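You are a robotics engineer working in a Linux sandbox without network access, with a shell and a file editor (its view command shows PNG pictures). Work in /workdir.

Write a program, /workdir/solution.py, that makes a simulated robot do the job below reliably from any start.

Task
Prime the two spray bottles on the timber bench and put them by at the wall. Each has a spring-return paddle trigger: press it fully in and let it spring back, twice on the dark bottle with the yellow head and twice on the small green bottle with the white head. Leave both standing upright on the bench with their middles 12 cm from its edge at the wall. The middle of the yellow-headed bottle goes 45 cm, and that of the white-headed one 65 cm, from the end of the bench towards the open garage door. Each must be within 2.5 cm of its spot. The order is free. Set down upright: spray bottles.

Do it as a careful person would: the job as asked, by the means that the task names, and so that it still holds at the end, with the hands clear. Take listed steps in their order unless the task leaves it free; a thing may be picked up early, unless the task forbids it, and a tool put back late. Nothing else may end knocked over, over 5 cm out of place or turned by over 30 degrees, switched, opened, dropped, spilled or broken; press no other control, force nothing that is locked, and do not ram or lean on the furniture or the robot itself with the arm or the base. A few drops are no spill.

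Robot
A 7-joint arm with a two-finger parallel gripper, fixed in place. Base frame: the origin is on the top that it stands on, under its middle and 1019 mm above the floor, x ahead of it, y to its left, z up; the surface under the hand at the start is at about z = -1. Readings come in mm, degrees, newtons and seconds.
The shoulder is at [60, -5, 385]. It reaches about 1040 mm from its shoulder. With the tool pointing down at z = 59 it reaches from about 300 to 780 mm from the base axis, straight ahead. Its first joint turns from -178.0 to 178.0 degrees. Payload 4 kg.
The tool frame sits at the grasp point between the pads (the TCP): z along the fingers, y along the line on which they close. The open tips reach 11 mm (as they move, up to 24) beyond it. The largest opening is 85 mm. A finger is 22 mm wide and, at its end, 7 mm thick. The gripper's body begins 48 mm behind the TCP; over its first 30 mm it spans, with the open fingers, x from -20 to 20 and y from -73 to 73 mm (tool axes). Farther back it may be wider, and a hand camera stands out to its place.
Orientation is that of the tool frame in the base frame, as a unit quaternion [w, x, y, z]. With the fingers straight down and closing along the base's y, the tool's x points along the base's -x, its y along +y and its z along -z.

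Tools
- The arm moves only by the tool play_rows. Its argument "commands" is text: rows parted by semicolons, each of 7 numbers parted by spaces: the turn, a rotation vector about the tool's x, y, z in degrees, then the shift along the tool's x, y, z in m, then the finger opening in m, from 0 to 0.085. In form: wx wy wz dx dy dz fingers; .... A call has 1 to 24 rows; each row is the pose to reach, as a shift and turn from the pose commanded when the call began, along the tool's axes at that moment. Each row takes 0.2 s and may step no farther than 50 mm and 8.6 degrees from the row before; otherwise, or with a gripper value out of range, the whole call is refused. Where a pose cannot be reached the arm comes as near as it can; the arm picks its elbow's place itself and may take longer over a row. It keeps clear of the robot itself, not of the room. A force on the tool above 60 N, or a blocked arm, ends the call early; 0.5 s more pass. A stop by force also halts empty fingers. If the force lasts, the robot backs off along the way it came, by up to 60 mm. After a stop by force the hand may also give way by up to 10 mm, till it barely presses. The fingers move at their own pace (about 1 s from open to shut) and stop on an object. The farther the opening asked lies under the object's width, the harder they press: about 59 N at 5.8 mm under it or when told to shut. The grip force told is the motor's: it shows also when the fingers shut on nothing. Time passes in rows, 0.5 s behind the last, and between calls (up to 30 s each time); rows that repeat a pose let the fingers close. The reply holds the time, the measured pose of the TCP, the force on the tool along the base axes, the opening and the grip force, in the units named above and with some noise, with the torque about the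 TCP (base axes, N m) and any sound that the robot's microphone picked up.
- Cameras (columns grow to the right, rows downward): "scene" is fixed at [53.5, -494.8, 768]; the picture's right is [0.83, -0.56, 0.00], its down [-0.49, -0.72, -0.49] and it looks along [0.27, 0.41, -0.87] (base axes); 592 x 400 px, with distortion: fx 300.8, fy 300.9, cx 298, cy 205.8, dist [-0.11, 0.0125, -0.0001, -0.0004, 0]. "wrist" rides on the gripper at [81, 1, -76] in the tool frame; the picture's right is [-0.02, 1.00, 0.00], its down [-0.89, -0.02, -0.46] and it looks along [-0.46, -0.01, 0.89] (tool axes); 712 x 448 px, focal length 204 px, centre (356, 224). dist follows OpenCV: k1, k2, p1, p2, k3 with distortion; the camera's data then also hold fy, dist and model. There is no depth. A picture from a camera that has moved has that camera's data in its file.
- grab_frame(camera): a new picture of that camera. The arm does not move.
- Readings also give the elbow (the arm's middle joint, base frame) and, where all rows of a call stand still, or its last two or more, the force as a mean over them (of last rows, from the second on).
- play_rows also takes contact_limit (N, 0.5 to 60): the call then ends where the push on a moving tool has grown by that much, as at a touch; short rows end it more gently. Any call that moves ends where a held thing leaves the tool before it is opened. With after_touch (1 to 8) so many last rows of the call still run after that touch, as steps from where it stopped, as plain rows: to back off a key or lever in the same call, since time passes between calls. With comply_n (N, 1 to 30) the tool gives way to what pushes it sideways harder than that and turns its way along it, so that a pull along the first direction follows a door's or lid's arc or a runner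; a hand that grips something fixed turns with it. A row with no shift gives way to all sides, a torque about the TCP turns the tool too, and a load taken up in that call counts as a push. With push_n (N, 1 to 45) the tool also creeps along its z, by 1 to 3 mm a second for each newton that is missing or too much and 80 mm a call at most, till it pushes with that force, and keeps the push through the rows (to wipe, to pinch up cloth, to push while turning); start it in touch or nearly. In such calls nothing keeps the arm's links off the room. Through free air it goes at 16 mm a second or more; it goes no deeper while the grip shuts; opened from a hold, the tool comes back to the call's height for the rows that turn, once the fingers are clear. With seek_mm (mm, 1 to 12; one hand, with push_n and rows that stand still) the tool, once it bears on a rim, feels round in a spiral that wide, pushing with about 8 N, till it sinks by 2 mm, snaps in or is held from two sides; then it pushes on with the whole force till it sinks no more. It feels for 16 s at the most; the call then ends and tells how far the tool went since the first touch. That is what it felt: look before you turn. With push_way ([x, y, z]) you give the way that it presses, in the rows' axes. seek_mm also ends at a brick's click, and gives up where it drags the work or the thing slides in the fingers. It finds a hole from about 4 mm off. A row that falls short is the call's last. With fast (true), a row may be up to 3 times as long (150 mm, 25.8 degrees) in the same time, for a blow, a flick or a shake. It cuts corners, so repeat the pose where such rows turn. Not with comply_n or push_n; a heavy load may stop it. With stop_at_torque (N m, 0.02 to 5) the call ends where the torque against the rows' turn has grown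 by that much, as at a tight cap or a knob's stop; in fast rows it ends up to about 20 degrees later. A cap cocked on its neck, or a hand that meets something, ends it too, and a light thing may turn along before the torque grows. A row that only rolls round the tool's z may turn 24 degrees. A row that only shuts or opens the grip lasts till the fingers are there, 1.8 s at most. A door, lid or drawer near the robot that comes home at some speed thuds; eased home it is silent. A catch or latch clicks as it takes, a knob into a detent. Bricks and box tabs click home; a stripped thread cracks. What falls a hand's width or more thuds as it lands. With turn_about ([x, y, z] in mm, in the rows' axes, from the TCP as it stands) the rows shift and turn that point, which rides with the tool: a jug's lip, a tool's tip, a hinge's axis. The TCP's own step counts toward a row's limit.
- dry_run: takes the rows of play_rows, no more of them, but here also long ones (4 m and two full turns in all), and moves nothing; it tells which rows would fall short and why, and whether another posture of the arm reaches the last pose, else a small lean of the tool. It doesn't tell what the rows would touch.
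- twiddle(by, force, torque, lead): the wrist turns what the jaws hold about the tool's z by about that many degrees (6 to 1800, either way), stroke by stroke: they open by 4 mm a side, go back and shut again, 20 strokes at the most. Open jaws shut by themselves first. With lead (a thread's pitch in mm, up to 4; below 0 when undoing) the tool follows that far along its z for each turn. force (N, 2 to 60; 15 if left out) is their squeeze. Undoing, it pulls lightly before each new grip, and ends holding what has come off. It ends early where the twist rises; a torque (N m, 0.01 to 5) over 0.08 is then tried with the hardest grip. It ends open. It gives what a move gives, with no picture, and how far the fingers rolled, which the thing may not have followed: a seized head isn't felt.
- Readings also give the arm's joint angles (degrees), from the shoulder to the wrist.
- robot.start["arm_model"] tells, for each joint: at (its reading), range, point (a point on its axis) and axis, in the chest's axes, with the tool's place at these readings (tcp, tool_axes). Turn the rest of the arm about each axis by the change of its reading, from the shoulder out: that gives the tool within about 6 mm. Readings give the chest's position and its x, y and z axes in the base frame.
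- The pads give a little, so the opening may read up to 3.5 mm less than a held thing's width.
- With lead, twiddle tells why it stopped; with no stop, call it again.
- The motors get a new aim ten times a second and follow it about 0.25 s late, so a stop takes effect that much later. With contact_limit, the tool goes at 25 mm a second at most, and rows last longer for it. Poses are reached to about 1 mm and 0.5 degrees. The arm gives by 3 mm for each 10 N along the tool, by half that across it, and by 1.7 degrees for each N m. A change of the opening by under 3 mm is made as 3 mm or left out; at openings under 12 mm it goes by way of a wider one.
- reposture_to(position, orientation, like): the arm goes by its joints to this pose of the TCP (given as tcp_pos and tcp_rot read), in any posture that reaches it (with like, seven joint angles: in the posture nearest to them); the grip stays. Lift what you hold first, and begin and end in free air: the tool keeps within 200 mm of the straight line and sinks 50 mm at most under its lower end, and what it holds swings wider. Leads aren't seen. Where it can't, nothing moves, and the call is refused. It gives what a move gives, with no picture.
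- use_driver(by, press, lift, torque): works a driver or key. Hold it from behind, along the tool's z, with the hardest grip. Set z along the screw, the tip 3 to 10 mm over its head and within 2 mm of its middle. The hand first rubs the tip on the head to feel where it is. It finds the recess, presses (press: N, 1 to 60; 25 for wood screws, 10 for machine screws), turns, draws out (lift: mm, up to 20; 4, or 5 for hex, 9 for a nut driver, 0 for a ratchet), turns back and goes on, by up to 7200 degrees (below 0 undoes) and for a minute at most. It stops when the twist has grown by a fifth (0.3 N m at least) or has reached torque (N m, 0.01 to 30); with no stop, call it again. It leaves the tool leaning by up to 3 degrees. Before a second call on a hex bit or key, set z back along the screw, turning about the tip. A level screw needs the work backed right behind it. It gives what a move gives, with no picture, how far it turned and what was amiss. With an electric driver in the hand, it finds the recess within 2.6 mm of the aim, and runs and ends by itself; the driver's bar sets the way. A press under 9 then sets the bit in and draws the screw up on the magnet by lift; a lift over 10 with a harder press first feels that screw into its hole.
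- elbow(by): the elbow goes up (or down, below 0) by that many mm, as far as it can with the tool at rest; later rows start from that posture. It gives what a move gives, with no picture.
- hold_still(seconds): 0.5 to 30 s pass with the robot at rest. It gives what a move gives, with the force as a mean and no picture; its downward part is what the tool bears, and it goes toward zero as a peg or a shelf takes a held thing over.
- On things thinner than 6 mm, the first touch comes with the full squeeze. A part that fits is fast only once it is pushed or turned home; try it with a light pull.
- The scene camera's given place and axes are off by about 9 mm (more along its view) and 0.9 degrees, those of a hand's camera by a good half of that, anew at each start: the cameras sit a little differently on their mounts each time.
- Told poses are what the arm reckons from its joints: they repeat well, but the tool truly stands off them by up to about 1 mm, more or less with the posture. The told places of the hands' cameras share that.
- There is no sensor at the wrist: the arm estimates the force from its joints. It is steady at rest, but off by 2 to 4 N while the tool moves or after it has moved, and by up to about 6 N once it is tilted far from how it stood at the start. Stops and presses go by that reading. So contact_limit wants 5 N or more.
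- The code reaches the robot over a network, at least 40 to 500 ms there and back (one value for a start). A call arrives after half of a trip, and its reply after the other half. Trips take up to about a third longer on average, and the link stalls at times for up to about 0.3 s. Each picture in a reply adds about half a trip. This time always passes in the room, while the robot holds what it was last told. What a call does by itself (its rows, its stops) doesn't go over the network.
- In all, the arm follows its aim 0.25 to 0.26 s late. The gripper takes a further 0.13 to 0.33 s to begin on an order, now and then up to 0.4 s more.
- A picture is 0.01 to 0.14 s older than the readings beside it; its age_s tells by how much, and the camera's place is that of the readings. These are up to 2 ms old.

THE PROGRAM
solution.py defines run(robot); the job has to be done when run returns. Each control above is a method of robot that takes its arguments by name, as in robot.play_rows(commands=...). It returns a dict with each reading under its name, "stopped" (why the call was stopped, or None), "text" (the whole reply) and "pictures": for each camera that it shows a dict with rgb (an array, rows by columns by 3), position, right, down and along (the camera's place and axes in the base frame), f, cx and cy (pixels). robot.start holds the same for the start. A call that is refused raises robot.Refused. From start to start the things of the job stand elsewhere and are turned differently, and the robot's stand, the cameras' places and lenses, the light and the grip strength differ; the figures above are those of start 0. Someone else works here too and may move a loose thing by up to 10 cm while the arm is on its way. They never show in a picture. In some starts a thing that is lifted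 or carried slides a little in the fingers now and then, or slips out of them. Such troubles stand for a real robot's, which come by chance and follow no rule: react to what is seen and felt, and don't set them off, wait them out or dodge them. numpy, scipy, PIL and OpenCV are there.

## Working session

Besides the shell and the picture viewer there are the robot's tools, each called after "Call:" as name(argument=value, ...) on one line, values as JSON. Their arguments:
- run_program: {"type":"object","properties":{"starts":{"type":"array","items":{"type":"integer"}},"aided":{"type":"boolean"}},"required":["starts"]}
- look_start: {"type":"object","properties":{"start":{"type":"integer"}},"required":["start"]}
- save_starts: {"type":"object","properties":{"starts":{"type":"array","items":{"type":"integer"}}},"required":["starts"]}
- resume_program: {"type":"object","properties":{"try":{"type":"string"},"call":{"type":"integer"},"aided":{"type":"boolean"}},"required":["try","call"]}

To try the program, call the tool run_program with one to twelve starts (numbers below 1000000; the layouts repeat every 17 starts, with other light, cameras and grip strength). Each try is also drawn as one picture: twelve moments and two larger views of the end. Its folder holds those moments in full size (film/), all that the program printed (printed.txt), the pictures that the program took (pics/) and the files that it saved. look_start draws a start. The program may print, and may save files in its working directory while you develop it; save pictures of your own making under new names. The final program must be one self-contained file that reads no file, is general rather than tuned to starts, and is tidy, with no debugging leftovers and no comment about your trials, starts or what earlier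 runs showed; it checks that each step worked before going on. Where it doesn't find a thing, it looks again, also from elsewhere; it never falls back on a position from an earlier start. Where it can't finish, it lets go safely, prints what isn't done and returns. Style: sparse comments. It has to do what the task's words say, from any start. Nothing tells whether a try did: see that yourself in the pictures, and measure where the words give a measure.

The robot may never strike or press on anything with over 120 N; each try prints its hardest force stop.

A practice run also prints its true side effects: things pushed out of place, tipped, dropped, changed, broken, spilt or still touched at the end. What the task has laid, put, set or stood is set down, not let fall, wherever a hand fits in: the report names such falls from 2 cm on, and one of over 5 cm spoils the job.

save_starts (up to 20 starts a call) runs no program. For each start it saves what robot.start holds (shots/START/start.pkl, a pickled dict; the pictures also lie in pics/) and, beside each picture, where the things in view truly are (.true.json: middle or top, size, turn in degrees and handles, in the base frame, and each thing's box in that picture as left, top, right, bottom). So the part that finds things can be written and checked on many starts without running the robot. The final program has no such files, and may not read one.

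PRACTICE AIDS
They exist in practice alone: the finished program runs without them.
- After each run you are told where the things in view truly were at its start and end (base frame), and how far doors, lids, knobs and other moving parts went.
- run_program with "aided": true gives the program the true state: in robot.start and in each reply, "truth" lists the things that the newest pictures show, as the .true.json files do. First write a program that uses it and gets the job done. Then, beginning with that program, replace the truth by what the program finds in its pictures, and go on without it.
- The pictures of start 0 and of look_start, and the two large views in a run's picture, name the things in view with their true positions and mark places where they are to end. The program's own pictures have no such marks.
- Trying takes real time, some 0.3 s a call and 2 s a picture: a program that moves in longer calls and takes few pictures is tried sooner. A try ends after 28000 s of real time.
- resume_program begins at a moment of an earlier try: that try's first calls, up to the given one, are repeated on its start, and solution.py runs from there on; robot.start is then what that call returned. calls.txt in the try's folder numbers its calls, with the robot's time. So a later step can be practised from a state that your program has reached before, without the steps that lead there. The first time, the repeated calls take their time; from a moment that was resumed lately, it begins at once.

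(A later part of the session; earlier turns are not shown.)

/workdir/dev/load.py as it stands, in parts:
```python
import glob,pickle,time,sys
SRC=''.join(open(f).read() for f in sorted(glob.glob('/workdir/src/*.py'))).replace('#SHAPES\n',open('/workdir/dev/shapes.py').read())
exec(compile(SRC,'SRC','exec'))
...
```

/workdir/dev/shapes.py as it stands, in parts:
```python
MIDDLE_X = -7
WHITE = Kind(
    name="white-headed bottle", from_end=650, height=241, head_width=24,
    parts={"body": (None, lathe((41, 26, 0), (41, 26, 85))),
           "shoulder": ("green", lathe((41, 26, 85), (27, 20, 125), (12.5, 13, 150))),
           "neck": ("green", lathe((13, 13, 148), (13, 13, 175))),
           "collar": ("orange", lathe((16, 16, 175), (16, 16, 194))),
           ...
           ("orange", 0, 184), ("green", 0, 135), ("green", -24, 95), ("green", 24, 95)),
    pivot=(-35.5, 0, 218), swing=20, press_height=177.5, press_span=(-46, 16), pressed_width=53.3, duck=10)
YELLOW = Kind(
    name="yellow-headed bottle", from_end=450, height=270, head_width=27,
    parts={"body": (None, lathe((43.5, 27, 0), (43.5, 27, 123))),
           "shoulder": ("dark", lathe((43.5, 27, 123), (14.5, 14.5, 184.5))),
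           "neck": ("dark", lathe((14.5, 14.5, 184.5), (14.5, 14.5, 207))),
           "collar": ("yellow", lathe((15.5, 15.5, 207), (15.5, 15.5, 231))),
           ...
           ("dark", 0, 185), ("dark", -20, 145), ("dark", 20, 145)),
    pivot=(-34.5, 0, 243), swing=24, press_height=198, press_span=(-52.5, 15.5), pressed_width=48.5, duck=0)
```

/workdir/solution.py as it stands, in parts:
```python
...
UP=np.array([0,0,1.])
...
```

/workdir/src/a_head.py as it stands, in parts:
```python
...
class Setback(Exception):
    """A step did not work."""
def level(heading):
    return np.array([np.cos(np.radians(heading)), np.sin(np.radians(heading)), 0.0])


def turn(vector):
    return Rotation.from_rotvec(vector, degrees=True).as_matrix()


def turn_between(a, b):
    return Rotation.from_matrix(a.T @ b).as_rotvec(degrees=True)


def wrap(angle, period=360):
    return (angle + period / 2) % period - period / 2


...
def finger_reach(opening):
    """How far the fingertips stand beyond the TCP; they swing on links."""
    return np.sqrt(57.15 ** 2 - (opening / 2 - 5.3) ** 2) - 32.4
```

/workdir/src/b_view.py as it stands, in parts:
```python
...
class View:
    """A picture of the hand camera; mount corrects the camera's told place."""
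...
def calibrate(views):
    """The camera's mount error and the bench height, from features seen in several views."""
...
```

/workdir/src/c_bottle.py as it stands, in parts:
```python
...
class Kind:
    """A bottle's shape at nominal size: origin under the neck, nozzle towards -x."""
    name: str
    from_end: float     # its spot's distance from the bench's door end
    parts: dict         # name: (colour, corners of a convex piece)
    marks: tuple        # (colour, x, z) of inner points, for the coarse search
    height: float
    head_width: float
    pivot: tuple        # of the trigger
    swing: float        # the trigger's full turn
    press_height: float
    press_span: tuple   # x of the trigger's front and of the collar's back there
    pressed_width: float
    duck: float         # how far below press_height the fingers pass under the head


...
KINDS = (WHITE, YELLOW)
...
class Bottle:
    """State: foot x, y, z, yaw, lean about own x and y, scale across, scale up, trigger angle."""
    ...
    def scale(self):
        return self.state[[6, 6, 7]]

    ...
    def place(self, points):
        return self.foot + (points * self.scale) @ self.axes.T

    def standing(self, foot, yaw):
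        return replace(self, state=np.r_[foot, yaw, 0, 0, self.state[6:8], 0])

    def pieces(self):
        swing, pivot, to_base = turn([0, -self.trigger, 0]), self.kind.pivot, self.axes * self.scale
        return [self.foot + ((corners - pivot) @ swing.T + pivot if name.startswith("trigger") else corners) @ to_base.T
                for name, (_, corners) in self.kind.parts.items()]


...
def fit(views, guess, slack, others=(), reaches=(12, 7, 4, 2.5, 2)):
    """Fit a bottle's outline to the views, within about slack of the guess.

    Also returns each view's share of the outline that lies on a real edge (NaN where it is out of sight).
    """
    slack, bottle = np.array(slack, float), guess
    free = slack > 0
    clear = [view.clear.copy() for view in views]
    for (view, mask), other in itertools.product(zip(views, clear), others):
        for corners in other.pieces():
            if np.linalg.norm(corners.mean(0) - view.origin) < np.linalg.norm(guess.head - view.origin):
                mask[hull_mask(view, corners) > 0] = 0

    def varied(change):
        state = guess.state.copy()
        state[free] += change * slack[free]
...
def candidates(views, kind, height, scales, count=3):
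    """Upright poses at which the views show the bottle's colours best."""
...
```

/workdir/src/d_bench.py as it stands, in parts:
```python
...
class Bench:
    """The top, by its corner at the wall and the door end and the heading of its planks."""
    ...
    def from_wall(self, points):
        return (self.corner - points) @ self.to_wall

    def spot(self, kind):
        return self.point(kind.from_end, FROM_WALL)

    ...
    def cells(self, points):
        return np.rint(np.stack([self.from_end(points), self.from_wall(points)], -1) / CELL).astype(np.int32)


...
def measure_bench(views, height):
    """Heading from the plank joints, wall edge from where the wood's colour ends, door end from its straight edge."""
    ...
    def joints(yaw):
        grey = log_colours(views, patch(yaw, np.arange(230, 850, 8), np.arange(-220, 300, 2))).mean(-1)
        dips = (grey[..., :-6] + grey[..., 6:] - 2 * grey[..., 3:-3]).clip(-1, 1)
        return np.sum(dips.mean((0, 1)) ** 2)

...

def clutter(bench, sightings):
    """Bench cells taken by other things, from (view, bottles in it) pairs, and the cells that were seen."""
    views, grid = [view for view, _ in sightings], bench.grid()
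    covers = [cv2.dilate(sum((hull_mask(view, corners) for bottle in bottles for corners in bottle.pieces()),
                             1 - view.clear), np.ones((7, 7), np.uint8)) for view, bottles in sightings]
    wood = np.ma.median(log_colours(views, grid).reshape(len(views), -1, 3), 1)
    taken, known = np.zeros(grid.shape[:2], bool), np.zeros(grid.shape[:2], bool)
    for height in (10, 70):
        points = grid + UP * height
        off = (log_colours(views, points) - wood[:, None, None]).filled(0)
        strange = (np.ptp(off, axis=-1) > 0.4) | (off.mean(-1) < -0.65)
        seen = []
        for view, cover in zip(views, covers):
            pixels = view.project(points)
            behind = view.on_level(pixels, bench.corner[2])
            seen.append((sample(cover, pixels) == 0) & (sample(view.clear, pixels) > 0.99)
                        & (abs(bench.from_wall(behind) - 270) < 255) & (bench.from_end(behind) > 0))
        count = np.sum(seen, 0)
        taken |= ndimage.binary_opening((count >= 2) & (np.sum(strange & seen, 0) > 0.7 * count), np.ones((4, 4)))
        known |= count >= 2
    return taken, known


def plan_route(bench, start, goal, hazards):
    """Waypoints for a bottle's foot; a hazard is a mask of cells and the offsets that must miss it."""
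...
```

View /workdir/dev/o.jpg

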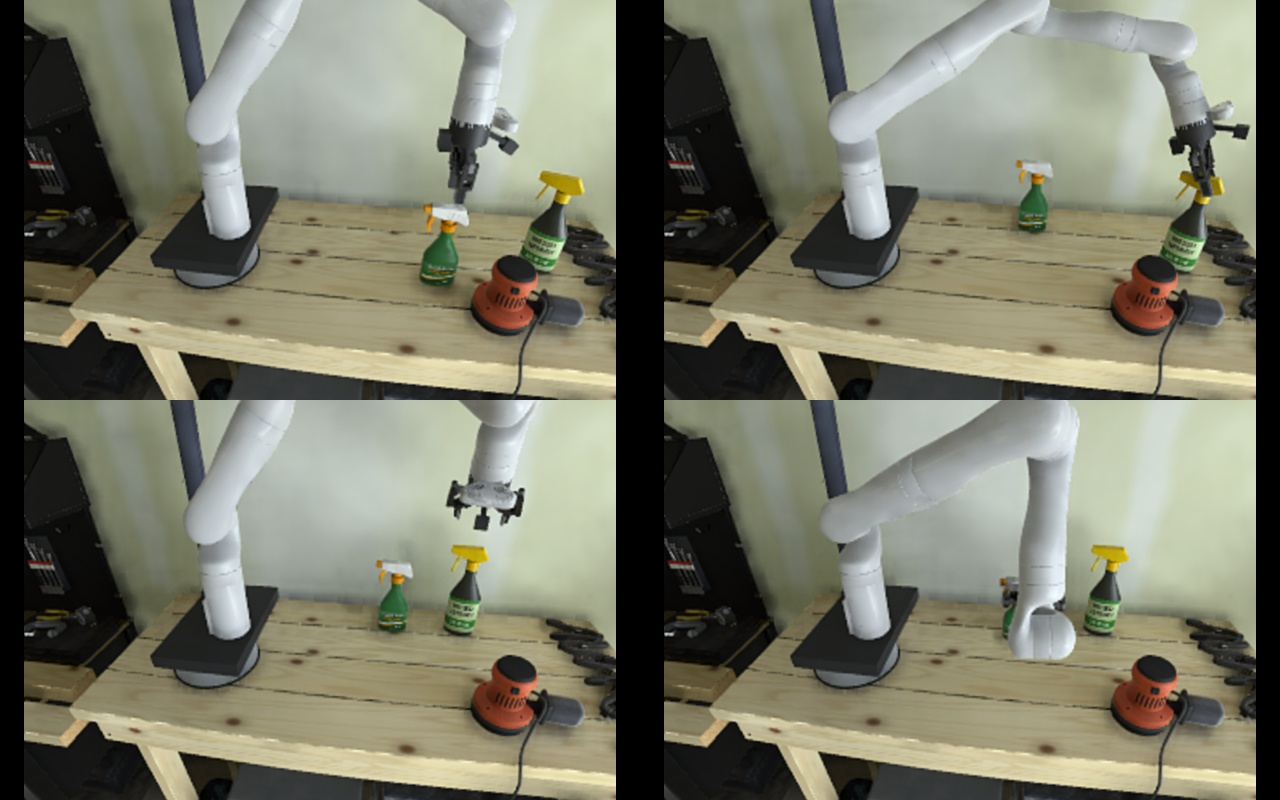

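```bash
cd /workdir && cat > src/e_arm.py <<'E'
# ---------------------------------------------------------------- arm

SHOULDER = np.array([60.0, 0.0, 385.0])
CRUISE = 400
WIDE = 85


def overhead(position):
    return position * FLAT + UP * CRUISE


def hand_balls(tcp, axes, opening):
    """Centres and radii of balls that cover the fingers, the cameras and the wrist."""
    half, tip = opening / 2, finger_reach(opening)
    paired = [(0, half + 4, tip - 10, 12), (0, half + 17, tip - 42, 16), (0, 46, -78, 22), (0, 25, -115, 38),
              (55, 30, -160, 22)]
    single = [(81, 0, -84, 26), (0, 0, -170, 48), (0, 0, -235, 50), (0, 0, -310, 72)]
    balls = np.array(single + paired + [(x, -y, z, radius) for x, y, z, radius in paired], float)
    return tcp + balls[:, :3] @ axes.T, balls[:, 3]


def reach_margin(tcp, axes):
    stretch = np.linalg.norm(tcp - 310 * axes[:, 2] - SHOULDER)
    return min(stretch - 265, 725 - stretch)


class Arm:
    """Straight moves of the tool, and pictures from its camera."""

    def __init__(self, robot):
        self.robot, self.mount, self.order = robot, np.zeros(6), WIDE
        self.note(robot.start)

    def note(self, reply):
        self.tcp = np.array(reply["tcp_pos"], float)
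        self.axes = Rotation.from_quat(np.roll(reply["tcp_rot"], -1)).as_matrix()
        self.opening, self.squeeze = reply["opening"], reply["finger_force"]
        self.joints = reply["joint angles"]
        return reply["stopped"]

    def rows(self, poses):
        rows = [(*turn_between(self.axes, axes), *(position - self.tcp) @ self.axes / 1000, self.order / 1000)
                for position, axes in poses]
        return "; ".join(" ".join(f"{value:.5f}" for value in row) for row in rows)

    def reaches(self, poses):
        return "would fall short" not in self.robot.dry_run(commands=self.rows(poses))["text"]

    def play(self, poses, **options):
        return self.note(self.robot.play_rows(commands=self.rows(poses), **options))

    def glide(self, position, axes=None, step=40, **options):
        """Go straight, step mm a row; returns why it was stopped, if it was."""
        axes = self.axes if axes is None else axes
        for _ in range(6):
            shift, spin = position - self.tcp, turn_between(self.axes, axes)
            count = np.ceil(max(step, np.linalg.norm(shift), 5.5 * np.linalg.norm(spin)) / step)
            shares = np.arange(1, min(count, 24) + 1) / count
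            stopped = self.play([(self.tcp + shift * share, self.axes @ turn(spin * share)) for share in shares], **options)
            if stopped or count <= 24:
                return stopped
        return "the arm made no headway"

    def move(self, position, axes=None, step=40, **options):
        stopped = self.glide(position, axes, step, **options)
        if stopped or np.linalg.norm(position - self.tcp) > 8:
            raise Setback(stopped or "the arm fell short of a pose")

    def rise(self):
        if self.tcp[2] < CRUISE - 10:
            self.glide(overhead(self.tcp), step=25)

    def grip(self, order, shift=0.0):
        """Order an opening, while the tool shifts along with the fingers."""
        self.order = float(np.clip(order, 0, WIDE))
        end = self.tcp + shift
        if self.play([(self.tcp + shift * share, self.axes) for share in (0.2, 0.6, 1, 1, 1)]):
            self.play([(end, self.axes)] * 3)

    def stalled(self):
        """Whether something keeps the fingers from their order."""
        return self.opening > self.order + 1.2 and self.squeeze > 5

    def look(self):
        picture = self.robot.grab_frame(camera="wrist")["pictures"]["wrist"]
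        return View(picture, self.tcp, self.axes, self.opening, self.mount)


E
cat > src/f_plan.py <<'E'
# ---------------------------------------------------------------- planning

GRIP_DEPTH = 9
LIFT = 14


def footprint(bottle):
    return np.vstack(bottle.pieces()) * FLAT


def gap_to(bottle, points):
    """Level distances of points from a bottle's footprint."""
    hull = cv2.convexHull(footprint(bottle)[:, :2].astype(np.float32))
    return -np.array([cv2.pointPolygonTest(hull, (float(x), float(y)), True) for x, y, _ in points])


def grip_point(bottle):
    return bottle.place([0, 0, bottle.kind.height]) - UP * GRIP_DEPTH


def hand_room(bench, others, tcp, axes, opening):
    """The least gap between the hand and the wall or the other bottles."""
    centres, radii = hand_balls(tcp, axes, opening)
    gaps = [bench.from_wall(centres)]
    for other in others:
        above = centres[:, 2] - grip_point(other)[2] - GRIP_DEPTH
        gaps.append(np.hypot(gap_to(other, centres).clip(0), above.clip(0)))
    return np.min(gaps - radii)


@dataclass(frozen=True)
class Grasp:
    """A grip across the head from above; where it is askew or aside, the closing fingers bring the bottle in line."""
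    tcp: np.ndarray
    heading: float
    pitch: float
    opening: float

    @property
    def axes(self):
        return aim(self.heading, self.pitch)


def grasps(bench, bottle, target, others):
    """Grasps that can take the bottle to the target, the best first."""
    ranked, square = [], wrap(bottle.yaw, 180)
    for pitch, askew, aside in itertools.product(range(40, 116, 5), (0, 10, -10, 20, -20, 30, 40), (0, 6, 12)):
        slant = np.radians(abs(askew))
        opening = bottle.kind.head_width / np.cos(slant) + 30 * np.tan(slant) + 2 * aside + (24 if askew else 30)
        if opening > WIDE:
            continue
        grasp = Grasp(grip_point(bottle) - bench.to_wall * aside, square + askew, pitch, opening)
        ends = (grasp.tcp, grasp.axes), (grip_point(target), aim(wrap(target.yaw, 180), pitch))
        reach = min(reach_margin(position, axes) for tcp, axes in ends for position in (tcp, overhead(tcp)))
        room = min(hand_room(bench, others, tcp, axes, opening) for tcp, axes in ends)
        if reach > 0 and room > -3:
            merit = 2 * min(room, 14) + 0.3 * min(room, 35) + 0.2 * min(reach, 50)
            ranked.append((merit - 0.3 * abs(askew) - aside - 0.1 * abs(pitch - 80), grasp))
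    return [grasp for _, grasp in sorted(ranked, key=lambda entry: -entry[0])]


def carry_poses(bench, taken, bottle, target, grasp, others):
    """Tool poses that lead the lifted bottle round the clutter and the other bottles."""
    start, swing = grasp.tcp * FLAT + UP * target.foot[2], wrap(target.yaw - grasp.heading, 180)
    held = bottle.standing(start, target.yaw - swing)
    shape = np.vstack([footprint(each) - each.foot * FLAT for each in (held, target)])
    hazards = [(taken, shape)]
    for other in others:
        centres, radii = hand_balls(grasp.tcp + UP * LIFT, grasp.axes, bottle.kind.head_width)
        low = [centre - grasp.tcp + level(side) * radius for centre, radius in zip(centres, radii)
               for side in range(0, 360, 45) if centre[2] - radius < grip_point(other)[2] + GRIP_DEPTH + 8]
        mask = np.zeros(taken.shape, np.uint8)
        cv2.fillConvexPoly(mask, cv2.convexHull(bench.cells(footprint(other))[:, ::-1].copy()), 1)
        hazards.append((mask, np.vstack([shape, *low])))
    route = np.array([start] + plan_route(bench, start, target.foot, hazards))
    run = np.cumsum(np.linalg.norm(np.diff(route, axis=0), axis=1) + 1e-6)
    return [(foot * FLAT + UP * (grasp.tcp[2] + LIFT), aim(grasp.heading + swing * done / run[-1], grasp.pitch))
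            for foot, done in zip(route[1:], run)]


class Pinch:
    """A grip from the room's side with one finger on the trigger and one behind the collar."""

    def __init__(self, bench, bottle):
        kind, across, up = bottle.kind, bottle.scale[0], bottle.scale[2]
        heading = bench.yaw + 90 + wrap(bottle.yaw - bench.yaw, 180)
        self.inward, self.rearward = level(heading), level(bottle.yaw)
        self.axes, self.axes_overhead = aim(heading, kind.press_pitch, True), aim(heading, 70, True)
        self.tcp = bottle.place([np.mean(kind.press_span), 0, kind.press_height]) + UP * 12 * (up - 1)
        self.entry = self.tcp - UP * kind.duck
        self.relaxed, self.pressed = np.ptp(kind.press_span) * across, kind.pressed_width * across

    def shift(self, opening):
        """The tool's shift that keeps the rear pad still while the fingers close to this opening."""
        opening = np.clip(opening, self.pressed, self.relaxed)
        stretch = finger_reach(opening) - finger_reach(self.relaxed)
        return self.rearward * (self.relaxed - opening) / 2 - self.axes[:, 2] * stretch


E
cat > src/g_job.py <<'E'
# ---------------------------------------------------------------- job

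STROKES = 2
HUB = np.array([520.0, 0.0, CRUISE])
# x, y, heading, pitch, camera below the fingers
SURVEY = ((420, 100, 0, 90, False), (540, -120, 0, 65, False), (780, -80, 0, 55, False),
          (760, 130, 0, 55, False), (660, 100, 90, 80, True), (440, 20, 90, 70, True))
SECOND_SURVEY = ((330, 60, 0, 100, False), (450, -170, 0, 85, False), (690, -180, 0, 70, False),
                 (830, 30, 0, 50, False), (600, 120, 0, 70, False), (560, -40, 90, 75, True))
# How far a fit may stray from its guess, in the order of a bottle's state
ANY_SIZE = (30, 30, 2, 20, 0, 0, 0.05, 0.06, 0)
STANDING = (15, 15, 0.5, 10, 0, 0, 0, 0, 0)
IN_JAWS = (6, 4, 1, 3, 2, 3, 0, 0, 15)
CONVINCING = 0.55


class Job:
    def __init__(self, robot):
        self.arm = Arm(robot)
        self.bench = self.taken = None
        self.bottles, self.strokes = {}, dict.fromkeys(KINDS, 0)

    def others(self, kind):
        return [bottle for bottle in self.bottles.values() if bottle.kind is not kind]

    def miss(self, kind):
        return np.linalg.norm((self.bottles[kind].middle - self.bench.spot(kind))[:2])

    # ------------------------------------------------------------ looking

    def tour(self, stations):
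        views = []
        self.arm.rise()
        for x, y, *attitude in stations:
            self.arm.glide(np.array([x, y, CRUISE]), aim(*attitude))
            views.append(self.arm.look())
        return views

    def survey(self):
        """Calibrate the hand camera, then find the bench, the bottles and the clutter."""
        arm = self.arm
        arm.rise()
        arm.glide(HUB)
        views = [arm.look()]
        # The half turn of the wrist has to go the way that leads away from its joint limit.
        arm.glide(HUB, aim(-90 * np.sign(arm.joints[6]), 90, True))
        views.append(arm.look())
        for stations in (SURVEY, SECOND_SURVEY):
            views += self.tour(stations)
            try:
                arm.mount, height = calibrate(views)
                self.bench = measure_bench(views, height)
            except Setback as why:
                print(f"Looking again: {why}.")
                continue
            if all([self.search(kind, views[-8:]) for kind in KINDS]):
                break
        if self.bench is None:
            raise Setback("the bench could not be measured")
        self.taken = clutter(self.bench, views, self.bottles.values())

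    def search(self, kind, views):
        """Look for a standing bottle anywhere in the views."""
        known, others, best = self.bottles.get(kind), self.others(kind), (0, None, None)
        scales = known.scale[2:] if known else np.arange(0.85, 1.1, 0.05)
        guesses = list(candidates(views, kind, self.bench.corner[2], scales))
        for spin, guess in itertools.product((0, 30, -30, 180), guesses):
            guess = (known or guess).standing(guess.foot, guess.yaw + spin)
            bottle, support = fit(views, guess, ANY_SIZE, others)
            agree = support > CONVINCING
            best = max(best, (support[agree].sum(), bottle, agree), key=lambda entry: entry[0])
            if np.sum(support > 0.68) > max(1, 0.7 * np.isfinite(support).sum()):
                break
        _, bottle, agree = best
        if bottle is None or agree.sum() < 2:
            return False
        views = list(itertools.compress(views, agree))
        if known:
            bottle = known.standing(bottle.foot * FLAT + UP * known.foot[2], bottle.yaw)
        self.bottles[kind] = fit(views, bottle, STANDING if known else ANY_SIZE, others)[0]
        return True

    def confirm(self, kind, views):
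        """Add a new view and refit the bottle; returns how far it lay from where it was believed to be."""
        views.append(self.arm.look())
        before = self.bottles[kind]
        bottle, support = fit(views, before, STANDING, self.others(kind))
        if not support[-1] > CONVINCING - 0.1:
            return np.inf
        self.bottles[kind] = bottle
        return np.linalg.norm(bottle.head - before.head) + 0.5 * abs(bottle.yaw - before.yaw)

    def expect(self, kind, views, within):
        if self.confirm(kind, views) > within:
            raise Setback(f"the {kind.name} is not where it was last seen")

    def locate(self, kind):
        """Find the bottle afresh: at its last place, then round that, then all over the bench."""
        if kind in self.bottles:
            head = self.bottles[kind].head
            x, y, _ = head - self.bench.to_wall * max(70, 150 - self.bench.from_wall(head))
            x, views = np.clip(x, 330, 720), []
            for station in ((x, y, 90, 80, True), (x, y + 20, 0, np.interp(x, (400, 720), (90, 60)), False)):
                self.arm.rise()
                self.arm.glide(np.array([*station[:2], CRUISE]), aim(*station[2:]))
                moved = self.confirm(kind, views)
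                if moved < 4:
                    return
            if self.search(kind, views + self.tour([(x - 30, y - 110, 45, 80, False)])):
                return
        for stations in (SURVEY, SECOND_SURVEY):
            if self.search(kind, self.tour(stations)):
                return
        self.bottles.pop(kind, None)
        raise Setback(f"the {kind.name} was not found standing on the bench")

    # ------------------------------------------------------------ carrying

    def target(self, kind):
        """The bottle as it should stand: on its spot, its flat side about parallel to the wall."""
        bottle = self.bottles[kind]
        askew = wrap(bottle.yaw - self.bench.yaw, 180)
        yaw = bottle.yaw - askew + np.clip(askew, -12, 8)
        return bottle.standing((self.bench.spot(kind) - level(yaw) * MIDDLE_X) * FLAT + UP * bottle.foot[2], yaw)

    def spot_room(self, kind):
        return min((gap_to(other, footprint(self.target(kind))).min() for other in self.others(kind)), default=np.inf)

    def carry(self, kind, target):
        arm, views, others = self.arm, [], self.others(kind)
        for grasp in grasps(self.bench, self.bottles[kind], target, others)[:20]:
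            poses = carry_poses(self.bench, self.taken, self.bottles[kind], target, grasp, others)
            if arm.reaches([(overhead(grasp.tcp), grasp.axes), (grasp.tcp, grasp.axes)] + poses[-22:]):
                break
        else:
            raise Setback(f"no clear way to take the {kind.name} was found")
        offset = grasp.tcp - grip_point(self.bottles[kind])
        arm.order = grasp.opening
        arm.move(overhead(grasp.tcp), grasp.axes)
        self.expect(kind, views, within=10)
        arm.move(grasp.tcp + UP * 55)
        self.expect(kind, views, within=6)
        grasp = replace(grasp, tcp=grip_point(self.bottles[kind]) + offset)
        try:
            arm.move(grasp.tcp, step=10, contact_limit=9)
            self.expect(kind, [], within=7)
            arm.grip(kind.head_width * self.bottles[kind].scale[0] - 7)
            for position, axes in [(grasp.tcp + UP * LIFT, grasp.axes)] + poses:
                if not arm.stalled():
                    raise Setback(f"the {kind.name} is not in the fingers")
                arm.move(position, axes, step=12)
        finally:
            self.set_down(kind, grasp)

    def set_down(self, kind, grasp):
        """Lower the bottle until the bench bears it, let go and leave upwards."""
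        arm, bottle = self.arm, self.bottles[kind]
        if arm.order < grasp.opening:
            if arm.stalled():
                arm.glide(arm.tcp * FLAT + UP * (grasp.tcp[2] - 2), step=2, contact_limit=6)
            heading = np.degrees(np.arctan2(arm.axes[1, 1], arm.axes[0, 1])) + 90
            self.bottles[kind] = bottle.standing(arm.tcp * FLAT + UP * bottle.foot[2],
                                                 bottle.yaw + wrap(heading - bottle.yaw, 180))
            arm.grip(kind.head_width + 30)
        arm.rise()

    # ------------------------------------------------------------ priming

    def prime(self, kind):
        arm, views = self.arm, []
        pinch = Pinch(self.bench, self.bottles[kind])
        arm.order = WIDE
        arm.move(overhead(pinch.entry - pinch.inward * 110), pinch.axes_overhead)
        self.expect(kind, views, within=10)
        try:
            for short, step in ((90, 30), (48, 15), (0, 10)):
                pinch = Pinch(self.bench, self.bottles[kind])
                arm.move(pinch.entry - pinch.inward * short, pinch.axes, step)
                self.expect(kind, views, within=6)
            while self.strokes[kind] < STROKES:
                self.stroke(kind)
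                self.expect(kind, [], within=20)
        finally:
            self.back_off(Pinch(self.bench, self.bottles[kind]))

    def trigger_angle(self, kind, guess):
        bottle = self.bottles[kind]
        seen, support = fit([self.arm.look()], replace(bottle, state=np.r_[bottle.state[:8], guess]), IN_JAWS)
        return seen.trigger if support[0] > CONVINCING else np.nan

    def stroke(self, kind):
        """Press the trigger to its stop once and let it spring back."""
        arm, pinch = self.arm, Pinch(self.bench, self.bottles[kind])
        arm.move(pinch.entry, pinch.axes, step=5)
        arm.grip(pinch.relaxed + 6)
        arm.move(pinch.tcp, step=5)
        try:
            arm.grip(pinch.pressed - 4.5, pinch.shift(pinch.pressed))
            for _ in range(3):
                angle = self.trigger_angle(kind, kind.swing - 2)
                if arm.stalled() and (arm.opening < pinch.pressed + 1.5 or angle > kind.swing - 1):
                    break
                arm.grip(arm.order - 4)
            else:
                raise Setback(f"the trigger of the {kind.name} did not reach its stop")
            self.strokes[kind] += 1
        finally:
            arm.grip(pinch.relaxed + 6, pinch.tcp - arm.tcp)
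            arm.glide(pinch.entry, step=5)
            arm.grip(WIDE)

    def back_off(self, pinch):
        """Leave the bottle on the level, since its head overhangs the fingers, and only then go up."""
        arm = self.arm
        short = (pinch.entry - arm.tcp) @ pinch.inward
        if short < 20:
            arm.glide(arm.tcp + pinch.rearward * np.clip((pinch.entry - arm.tcp) @ pinch.rearward, -8, 8), step=5)
        if short < 80:
            arm.glide(arm.tcp - pinch.inward * (90 - max(short, 0)), step=12)
        arm.glide(overhead(arm.tcp - pinch.inward * 20), pinch.axes_overhead)

    # ------------------------------------------------------------ sequence

    def advance(self, kinds):
        """Do the next step that is open for these bottles; returns the bottle worked on, or None."""
        astray = [kind for kind in kinds if self.miss(kind) > (12 if self.strokes[kind] else 9)]
        if astray:
            kind = self.current = max(astray, key=lambda each: min(self.spot_room(each), 60))
            target = self.target(kind)
            if self.spot_room(kind) < 20:
                target = target.standing(target.foot - self.bench.to_wall * 170, target.yaw)
            self.carry(kind, target)
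            return kind
        for kind in kinds:
            if self.strokes[kind] < STROKES:
                self.current = kind
                self.prime(kind)
                return kind
        return None

    def work(self):
        self.survey()
        unsure, verified = {kind for kind in KINDS if kind not in self.bottles}, set()
        setbacks = dict.fromkeys(KINDS, 0)
        for _ in range(30):
            kinds = [kind for kind in KINDS if setbacks[kind] < 7]
            try:
                for self.current in [kind for kind in kinds if kind in unsure]:
                    self.locate(self.current)
                    unsure.discard(self.current)
                    verified.add(self.current)
                if self.advance(kinds):
                    unsure, verified = {self.current}, set()
                elif verified >= set(kinds):
                    return
                else:
                    unsure = set(kinds) - verified
            except (Setback, self.arm.robot.Refused) as why:
                print(f"Setback: {why}.")
                setbacks[self.current] += 1 if self.current in self.bottles else 4
                unsure, verified = unsure | {self.current}, set()

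    def report(self):
        for kind in KINDS:
            if kind not in self.bottles:
                print(f"Not done: the {kind.name} was not found standing; {self.strokes[kind]} strokes given.")
                continue
            done = self.strokes[kind] == STROKES and self.miss(kind) < 25
            print(f"{'Done' if done else 'Not done'}: the {kind.name} had {self.strokes[kind]} of {STROKES} strokes"
                  f" and stands {self.miss(kind):.0f} mm from its spot.")


def run(robot):
    job = Job(robot)
    try:
        job.work()
    except (Setback, robot.Refused) as why:
        print(f"Stopped: {why}.")
    job.report()
E
python3 - <<'E'
import re
p='src/c_bottle.py'; s=open(p).read()
s=s.replace("    press_height: float\n","    press_height: float\n    press_pitch: float\n")
open(p,'w').write(s)
p='dev/shapes.py'; s=open(p).read()
s=s.replace("swing=20, press_height=177.5, press_span","swing=20,\n    press_height=177.5, press_pitch=15, press_span").replace("swing=24, press_height=198, press_span","swing=24,\n    press_height=198, press_pitch=20, press_span")
open(p,'w').write(s)
p='src/d_bench.py'; s=open(p).read()
s=s.replace('''def clutter(bench, sightings):
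    """Bench cells taken by other things, from (view, bottles in it) pairs, and the cells that were seen."""
    views, grid = [view for view, _ in sightings], bench.grid()''','''def clutter(bench, views, bottles):
    """Mask of the bench cells that things other than the bottles take up."""
    grid = bench.grid()''').replace("for view, bottles in sightings]","for view in views]")
s=s.replace("    taken, known = np.zeros(grid.shape[:2], bool), np.zeros(grid.shape[:2], bool)\n","    taken = np.zeros(grid.shape[:2], bool)\n").replace("        known |= count >= 2\n    return taken, known","    return taken")
open(p,'w').write(s)
E
cat > dev/wrap.py <<'E'


# ---- dev wrapper
import pickle as _pk, time as _tm, traceback as _tb, inspect as _in
np.set_printoptions(suppress=True, linewidth=200, precision=1)
_L = []; _T = {}; _S = []; _run, _fit, _print = run, fit, print
_NM = {WHITE: ('small spray bottle', 'small spray bottle trigger', 98, 8.45), YELLOW: ('weed spray bottle', 'spray trigger', 103, 8.65)}
def _log(*a): _L.append(' '.join(map(str, a)))
def print(*a): _print(*a); _log('##', *a)
def _who():
    return '/'.join([f.function for f in _in.stack(0)[2:7] if hasattr(Job, f.function)][:2][::-1])
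def _tr():
    s = ''
    for k, (n, tn, L, ax) in _NM.items():
        if n in _T:
            t = _T[n]; s += f" {n[0]}{np.array(t['centre']).round().astype(int)} y{t['yaw']:.0f} t{t.get('tilt', 0):.0f} z{t['foot_top_z'][0]:.0f} g{_T.get(tn, {}).get('now', -1):.0f}"
    return s
class _Robot:
    def __init__(s, r):
        s.r = r; s.start = r.start; s.Refused = r.Refused; s.n = 0; s.last = r.start; s.take(r.start)
    def take(s, rep):
        tr = rep.get('truth')
        for t in (tr['things'] if isinstance(tr, dict) else tr or []): _T[t['name']] = t
    def __getattr__(s, name):
        def call(**kw):
            rep = getattr(s.r, name)(**kw); s.n += 1; s.take(rep)
            if name == 'grab_frame':
                pic = dict(rep['pictures'][kw['camera']]); pic.pop('rgb')
                pic.update(n=s.n, cam=kw['camera'], p=np.array(s.last['tcp_pos']), R=Rotation.from_quat(np.roll(s.last['tcp_rot'], -1)).as_matrix(), opening=s.last['opening'], T=dict(_T), tag=_who())
                _S.append(pic); _log(s.n, 'pic', len(_S) - 1, _who(), _tr())
            elif name == 'dry_run': _log(s.n, 'dry', rep['text'][:150].replace('\n', ' '))
            else:
                s.last = rep; o = kw.get('commands', '0').split()[-1]
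                _log(s.n, f"{rep['time']:.0f}s", _who(), np.array(rep['tcp_pos']).round().astype(int), 'q', np.array(rep['joint angles']).round().astype(int), 'ely', round(rep['elbow'][1]), 'F', np.array(rep['wrist_force']),
                     f"op {float(o)*1000:.1f}/{rep['opening']} {rep['finger_force']:.0f}N", _tr(), ('STOP ' + rep['stopped'][:90]) if rep['stopped'] else '')
            return rep
        return call
def fit(views, guess, slack, *a, **k):
    b, sup = _fit(views, guess, slack, *a, **k)
    n, tn, L, ax = _NM[b.kind]; e = ''
    if n in _T:
        t = _T[n]; e = 'err %s' % np.r_[(b.place([-ax, 0, b.kind.height / 2]) - t['centre']), wrap(b.yaw - t['yaw']), 100 * (b.state[6] - t['size'][0] / L), 100 * (b.state[7] - t['size'][2] / b.kind.height)]
    _log('     fit', n[0], b.state[:6], '%.3f %.3f g%.1f' % tuple(b.state[6:]), 'd', b.head - guess.head, 'sup', ' '.join('%.2f' % v for v in sup), e)
    return b, sup
_Job = Job.__init__
def _init(s, r): _Job(s, r); _J.append(s)
Job.__init__ = _init; _J = []
def run(robot):
    t = _tm.process_time(); r = _Robot(robot)
    try: _run(r)
    except Exception: print(_tb.format_exc()[-900:])
    j = _J[0]
    if j.bench is not None: _log('bench', j.bench, [j.bench.spot(k) for k in KINDS], 'mount', j.arm.mount, _T.get('timber bench top'))
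    print('calls', r.n, 'pics', len(_S), 'cpu', round(_tm.process_time() - t))
    open('log.txt', 'w').write('\n'.join(_L) + '\n')
    _pk.dump(dict(shots=_S, mount=j.arm.mount, bench=j.bench and (j.bench.corner, j.bench.yaw), taken=j.taken, T=_T, bottles={k.name[0]: b.state for k, b in j.bottles.items()}), open('meta.pkl', 'wb'))
E
cat > dev/build.py <<'E'
import glob,sys
s=''.join(open(f).read() for f in sorted(glob.glob('/workdir/src/*.py'))).replace('#SHAPES\n',open('/workdir/dev/shapes.py').read())
for f in sys.argv[1:]: s+=open(f'/workdir/dev/{f}.py').read()
open('/workdir/solution.py','w').write(s); compile(s,'s','exec'); print(len(s.splitlines()),'lines')
E
python3 dev/build.py wrap && python3 -m pyflakes solution.py 2>&1 | head; grep -h "^x " runs/0{09,10}*/printed.txt | head -2
cat > dev/t6.py <<'E'
exec(open('dev/load.py').read())
B=Bench(np.array([1080,300,0.]),0)
for kind,x,y,yaw,ox,oy in ((YELLOW,774,244,0,430,180),(YELLOW,774,244,-25,430,180),(YELLOW,792,222,-25,430,180),(YELLOW,831,144,-10,430,180),(YELLOW,920,144,-10,430,180),(YELLOW,700,100,-30,430,180),(WHITE,236,180,0,792,222),(WHITE,150,180,0,792,222),(WHITE,589,100,0,720,100),(WHITE,589,100,0,650,180),(WHITE,463,-99,0,720,100),(WHITE,400,240,0,720,100)):
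    b=Bottle(kind,np.array([x,y,0,yaw,0,0,1,1,0.])); o=Bottle(YELLOW if kind is WHITE else WHITE,np.array([ox,oy,0,0,0,0,1,1,0.]))
    t=b.standing(B.spot(kind),np.clip(yaw,-12,8)); t0=time.time(); G=grasps(B,b,t,[o])
    print(kind.name[0],x,y,yaw,len(G),G and (G[0],hand_room(B,[o],G[0].tcp,G[0].axes,G[0].opening).round()),G and [p for p,_ in carry_poses(B,np.zeros(B.grid().shape[:2],bool),b,t,G[0],[o])],round(time.time()-t0,1))
E
python3 dev/t6.py | sed 's/np.float64//g; s/array//g'
```

```text
1081 lines
python3.13: No module named pyflakes
x would fall short: row 2 (row 2: joint 4 at its end (1 is at the shoulder); short by 402.0 mm and 0.0 degrees; no clear posture reaches the last pose from here)
y 774 244 0 50 (Grasp(tcp=([774., 244., 261.]), heading=(40.0), pitch=45, opening=(84.41898574728992)), (8.0)) [([630., 180., 275.])] 0.1
y 774 244 -25 0 [] [] 0.1
y 792 222 -25 20 (Grasp(tcp=([792., 222., 261.]), heading=(5.0), pitch=55, opening=(72.49742261192856)), (10.0)) [([630., 180., 275.])] 0.1
y 831 144 -10 80 (Grasp(tcp=([831., 144., 261.]), heading=(-10.0), pitch=55, opening=(57.0)), (53.0)) [([630., 180., 275.])] 0.1
y 920 144 -10 33 (Grasp(tcp=([920., 144., 261.]), heading=(0.0), pitch=50, opening=(56.70632794216907)), (84.0)) [([630., 180., 275.])] 0.1
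y 700 100 -30 164 (Grasp(tcp=([700., 100., 261.]), heading=(-30.0), pitch=75, opening=(57.0)), (88.0)) [([630., 180., 275.])] 0.1
w 236 180 0 129 (Grasp(tcp=([236., 180., 232.]), heading=(0.0), pitch=95, opening=(54.0)), (48.0)) [([430., 180., 246.])] 0.1
w 150 180 0 68 (Grasp(tcp=([150., 180., 232.]), heading=(0.0), pitch=115, opening=(54.0)), (48.0)) [([430., 180., 246.])] 0.1
w 589 100 0 196 (Grasp(tcp=([589., 100., 232.]), heading=(0.0), pitch=75, opening=(54.0)), (40.0)) [([430., 180., 246.])] 0.1
w 589 100 0 216 (Grasp(tcp=([589., 100., 232.]), heading=(10.0), pitch=75, opening=(53.66004810651183)), (14.0)) [([460., 165., 246.]), ([430., 180., 246.])] 0.1
w 463 -99 0 228 (Grasp(tcp=([463., -99., 232.]), heading=(0.0), pitch=80, opening=(54.0)), (211.0)) [([430., 180., 246.])] 0.1
w 400 240 0 95 (Grasp(tcp=([400., 240., 232.]), heading=(40.0), pitch=65, opening=(80.50276387929308)), (8.0)) [([430., 180., 246.])] 0.1
```

Call:
run_program(starts=[13,15,3], aided=true)

```text
start 13: the program ran to its end; ended at 190 s after 111 calls; force stops 0; side effects: none; picture: runs/011_start13/film.png
truly, at the start (base frame, mm): spray trigger middle [743.0, 285.0, 217.0], turned to -0.0 degrees (shut 0.0, open 24.0); small spray bottle trigger middle [365.0, 149.0, 181.0], turned to -0.0 degrees (shut 0.0, open 20.0); weed spray bottle middle [774.0, 284.0, 133.0], turned -3.0 degrees; timber bench top top [375.0, 60.0, -7.0], turned 0.0 degrees; small spray bottle middle [396.0, 149.0, 111.0], turned 0.0 degrees; sander switch middle [649.0, -128.0, 113.0], slid to 0.0 (shut 0.0, open 12.0); orbital sander middle [710.0, -87.0, 71.0], turned -8.0 degrees; sander pad middle [662.0, -80.0, 0.0], turned to 0.0 degrees (shut 0.0, open 360.0)
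truly, at the end (base frame, mm): spray trigger middle [591.0, 213.0, 217.0], turned to -0.0 degrees (shut 0.0, open 24.0); small spray bottle trigger middle [396.0, 216.0, 181.0], turned to -0.0 degrees (shut 0.0, open 20.0); weed spray bottle middle [623.0, 212.0, 133.0], turned -3.0 degrees; timber bench top top [375.0, 60.0, -7.0], turned 0.0 degrees; small spray bottle middle [427.0, 212.0, 111.0], turned -7.0 degrees; sander switch middle [649.0, -128.0, 113.0], slid to 0.0 (shut 0.0, open 12.0)
truly, parts that move: spray trigger turns from 0 (shut) to 24 (open) degrees: -0 at the start, -0 to 22.5 on the way, -0 at the end; small spray bottle trigger turns from 0 (shut) to 20 (open) degrees: -0 at the start, -0 to 18.9 on the way, -0 at the end; sander switch slides from 0 (shut) to 12 (open) mm: 0 at the start, 0 to 0 on the way, 0 at the end; sander pad turns from 0 (shut) to 360 (open) degrees: 0 at the start, 0 to 0 on the way, 0 at the end
Done: the white-headed bottle had 2 of 2 strokes and stands 11 mm from its spot.
Done: the yellow-headed bottle had 2 of 2 strokes and stands 7 mm from its spot.
calls 111 pics 35 cpu 9

start 15: the program ran to its end; ended at 249 s after 184 calls; force stops 0; side effects: none; picture: runs/011_start15/film.png
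truly, at the start (base frame, mm): spray trigger middle [762.0, 276.0, 203.0], turned to -0.0 degrees (shut 0.0, open 24.0); small spray bottle trigger middle [204.0, 180.0, 180.0], turned to -0.0 degrees (shut 0.0, open 20.0); weed spray bottle middle [792.0, 262.0, 125.0], turned -25.0 degrees; timber bench top top [358.0, 60.0, -4.0], turned 0.0 degrees; small spray bottle middle [236.0, 180.0, 111.0], turned 0.0 degrees; sander switch middle [633.0, -127.0, 116.0], slid to 0.0 (shut 0.0, open 12.0)
truly, at the end (base frame, mm): spray trigger middle [572.0, 224.0, 203.0], turned to -0.0 degrees (shut 0.0, open 24.0); small spray bottle trigger middle [370.0, 218.0, 180.0], turned to -0.0 degrees (shut 0.0, open 20.0); weed spray bottle middle [605.0, 217.0, 125.0], turned -12.0 degrees; timber bench top top [358.0, 60.0, -4.0], turned 0.0 degrees; small spray bottle middle [402.0, 218.0, 111.0], turned 0.0 degrees; sander switch middle [633.0, -127.0, 116.0], slid to 0.0 (shut 0.0, open 12.0); orbital sander middle [694.0, -86.0, 74.0], turned -8.0 degrees
truly, parts that move: spray trigger turns from 0 (shut) to 24 (open) degrees: -0 at the start, -0 to 24 on the way, -0 at the end; small spray bottle trigger turns from 0 (shut) to 20 (open) degrees: -0 at the start, -0 to -0 on the way, -0 at the end; sander switch slides from 0 (shut) to 12 (open) mm: 0 at the start, 0 to 0 on the way, 0 at the end; sander pad turns from 0 (shut) to 360 (open) degrees: 0 at the start, 0 to 0 on the way, 0 at the end
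Setback: the white-headed bottle is not where it was last seen.
Setback: the white-headed bottle is not where it was last seen.
Setback: the white-headed bottle is not where it was last seen.
Setback: the white-headed bottle is not where it was last seen.
Setback: the white-headed bottle is not where it was last seen.
Setback: the white-headed bottle is not where it was last seen.
Setback: the white-headed bottle is not where it was last seen.
Not done: the white-headed bottle had 0 of 2 strokes and stands 1 mm from its spot.
Done: the yellow-headed bottle had 2 of 2 strokes and stands 5 mm from its spot.
calls 184 pics 64 cpu 18

start 3: the program ran to its end; ended at 341 s after 229 calls; force stops 0; side effects: none; picture: runs/011_start3/film.png
truly, at the start (base frame, mm): 
truly, at the end (base frame, mm): spray trigger middle [595.0, 265.0, 215.0], turned to -0.0 degrees (shut 0.0, open 24.0); small spray bottle trigger middle [402.0, 232.0, 176.0], turned to -0.0 degrees (shut 0.0, open 20.0); weed spray bottle middle [628.0, 262.0, 131.0], turned -5.0 degrees; timber bench top top [404.0, 80.0, -9.0], turned 7.0 degrees; small spray bottle middle [433.0, 236.0, 107.0], turned 9.0 degrees
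truly, parts that move: spray trigger turns from 0 (shut) to 24 (open) degrees: -0 at the start, -0 to 21.5 on the way, -0 at the end; small spray bottle trigger turns from 0 (shut) to 20 (open) degrees: -0 at the start, -0 to 16.5 on the way, -0 at the end; sander switch slides from 0 (shut) to 12 (open) mm: 0 at the start, 0 to 0 on the way, 0 at the end; sander pad turns from 0 (shut) to 360 (open) degrees: 0 at the start, 0 to 0 on the way, 0 at the end
Setback: the trigger of the yellow-headed bottle did not reach its stop.
Setback: the trigger of the yellow-headed bottle did not reach its stop.
Setback: the trigger of the yellow-headed bottle did not reach its stop.
Done: the white-headed bottle had 2 of 2 strokes and stands 6 mm from its spot.
Done: the yellow-headed bottle had 2 of 2 strokes and stands 3 mm from its spot.
calls 229 pics 72 cpu 15
```

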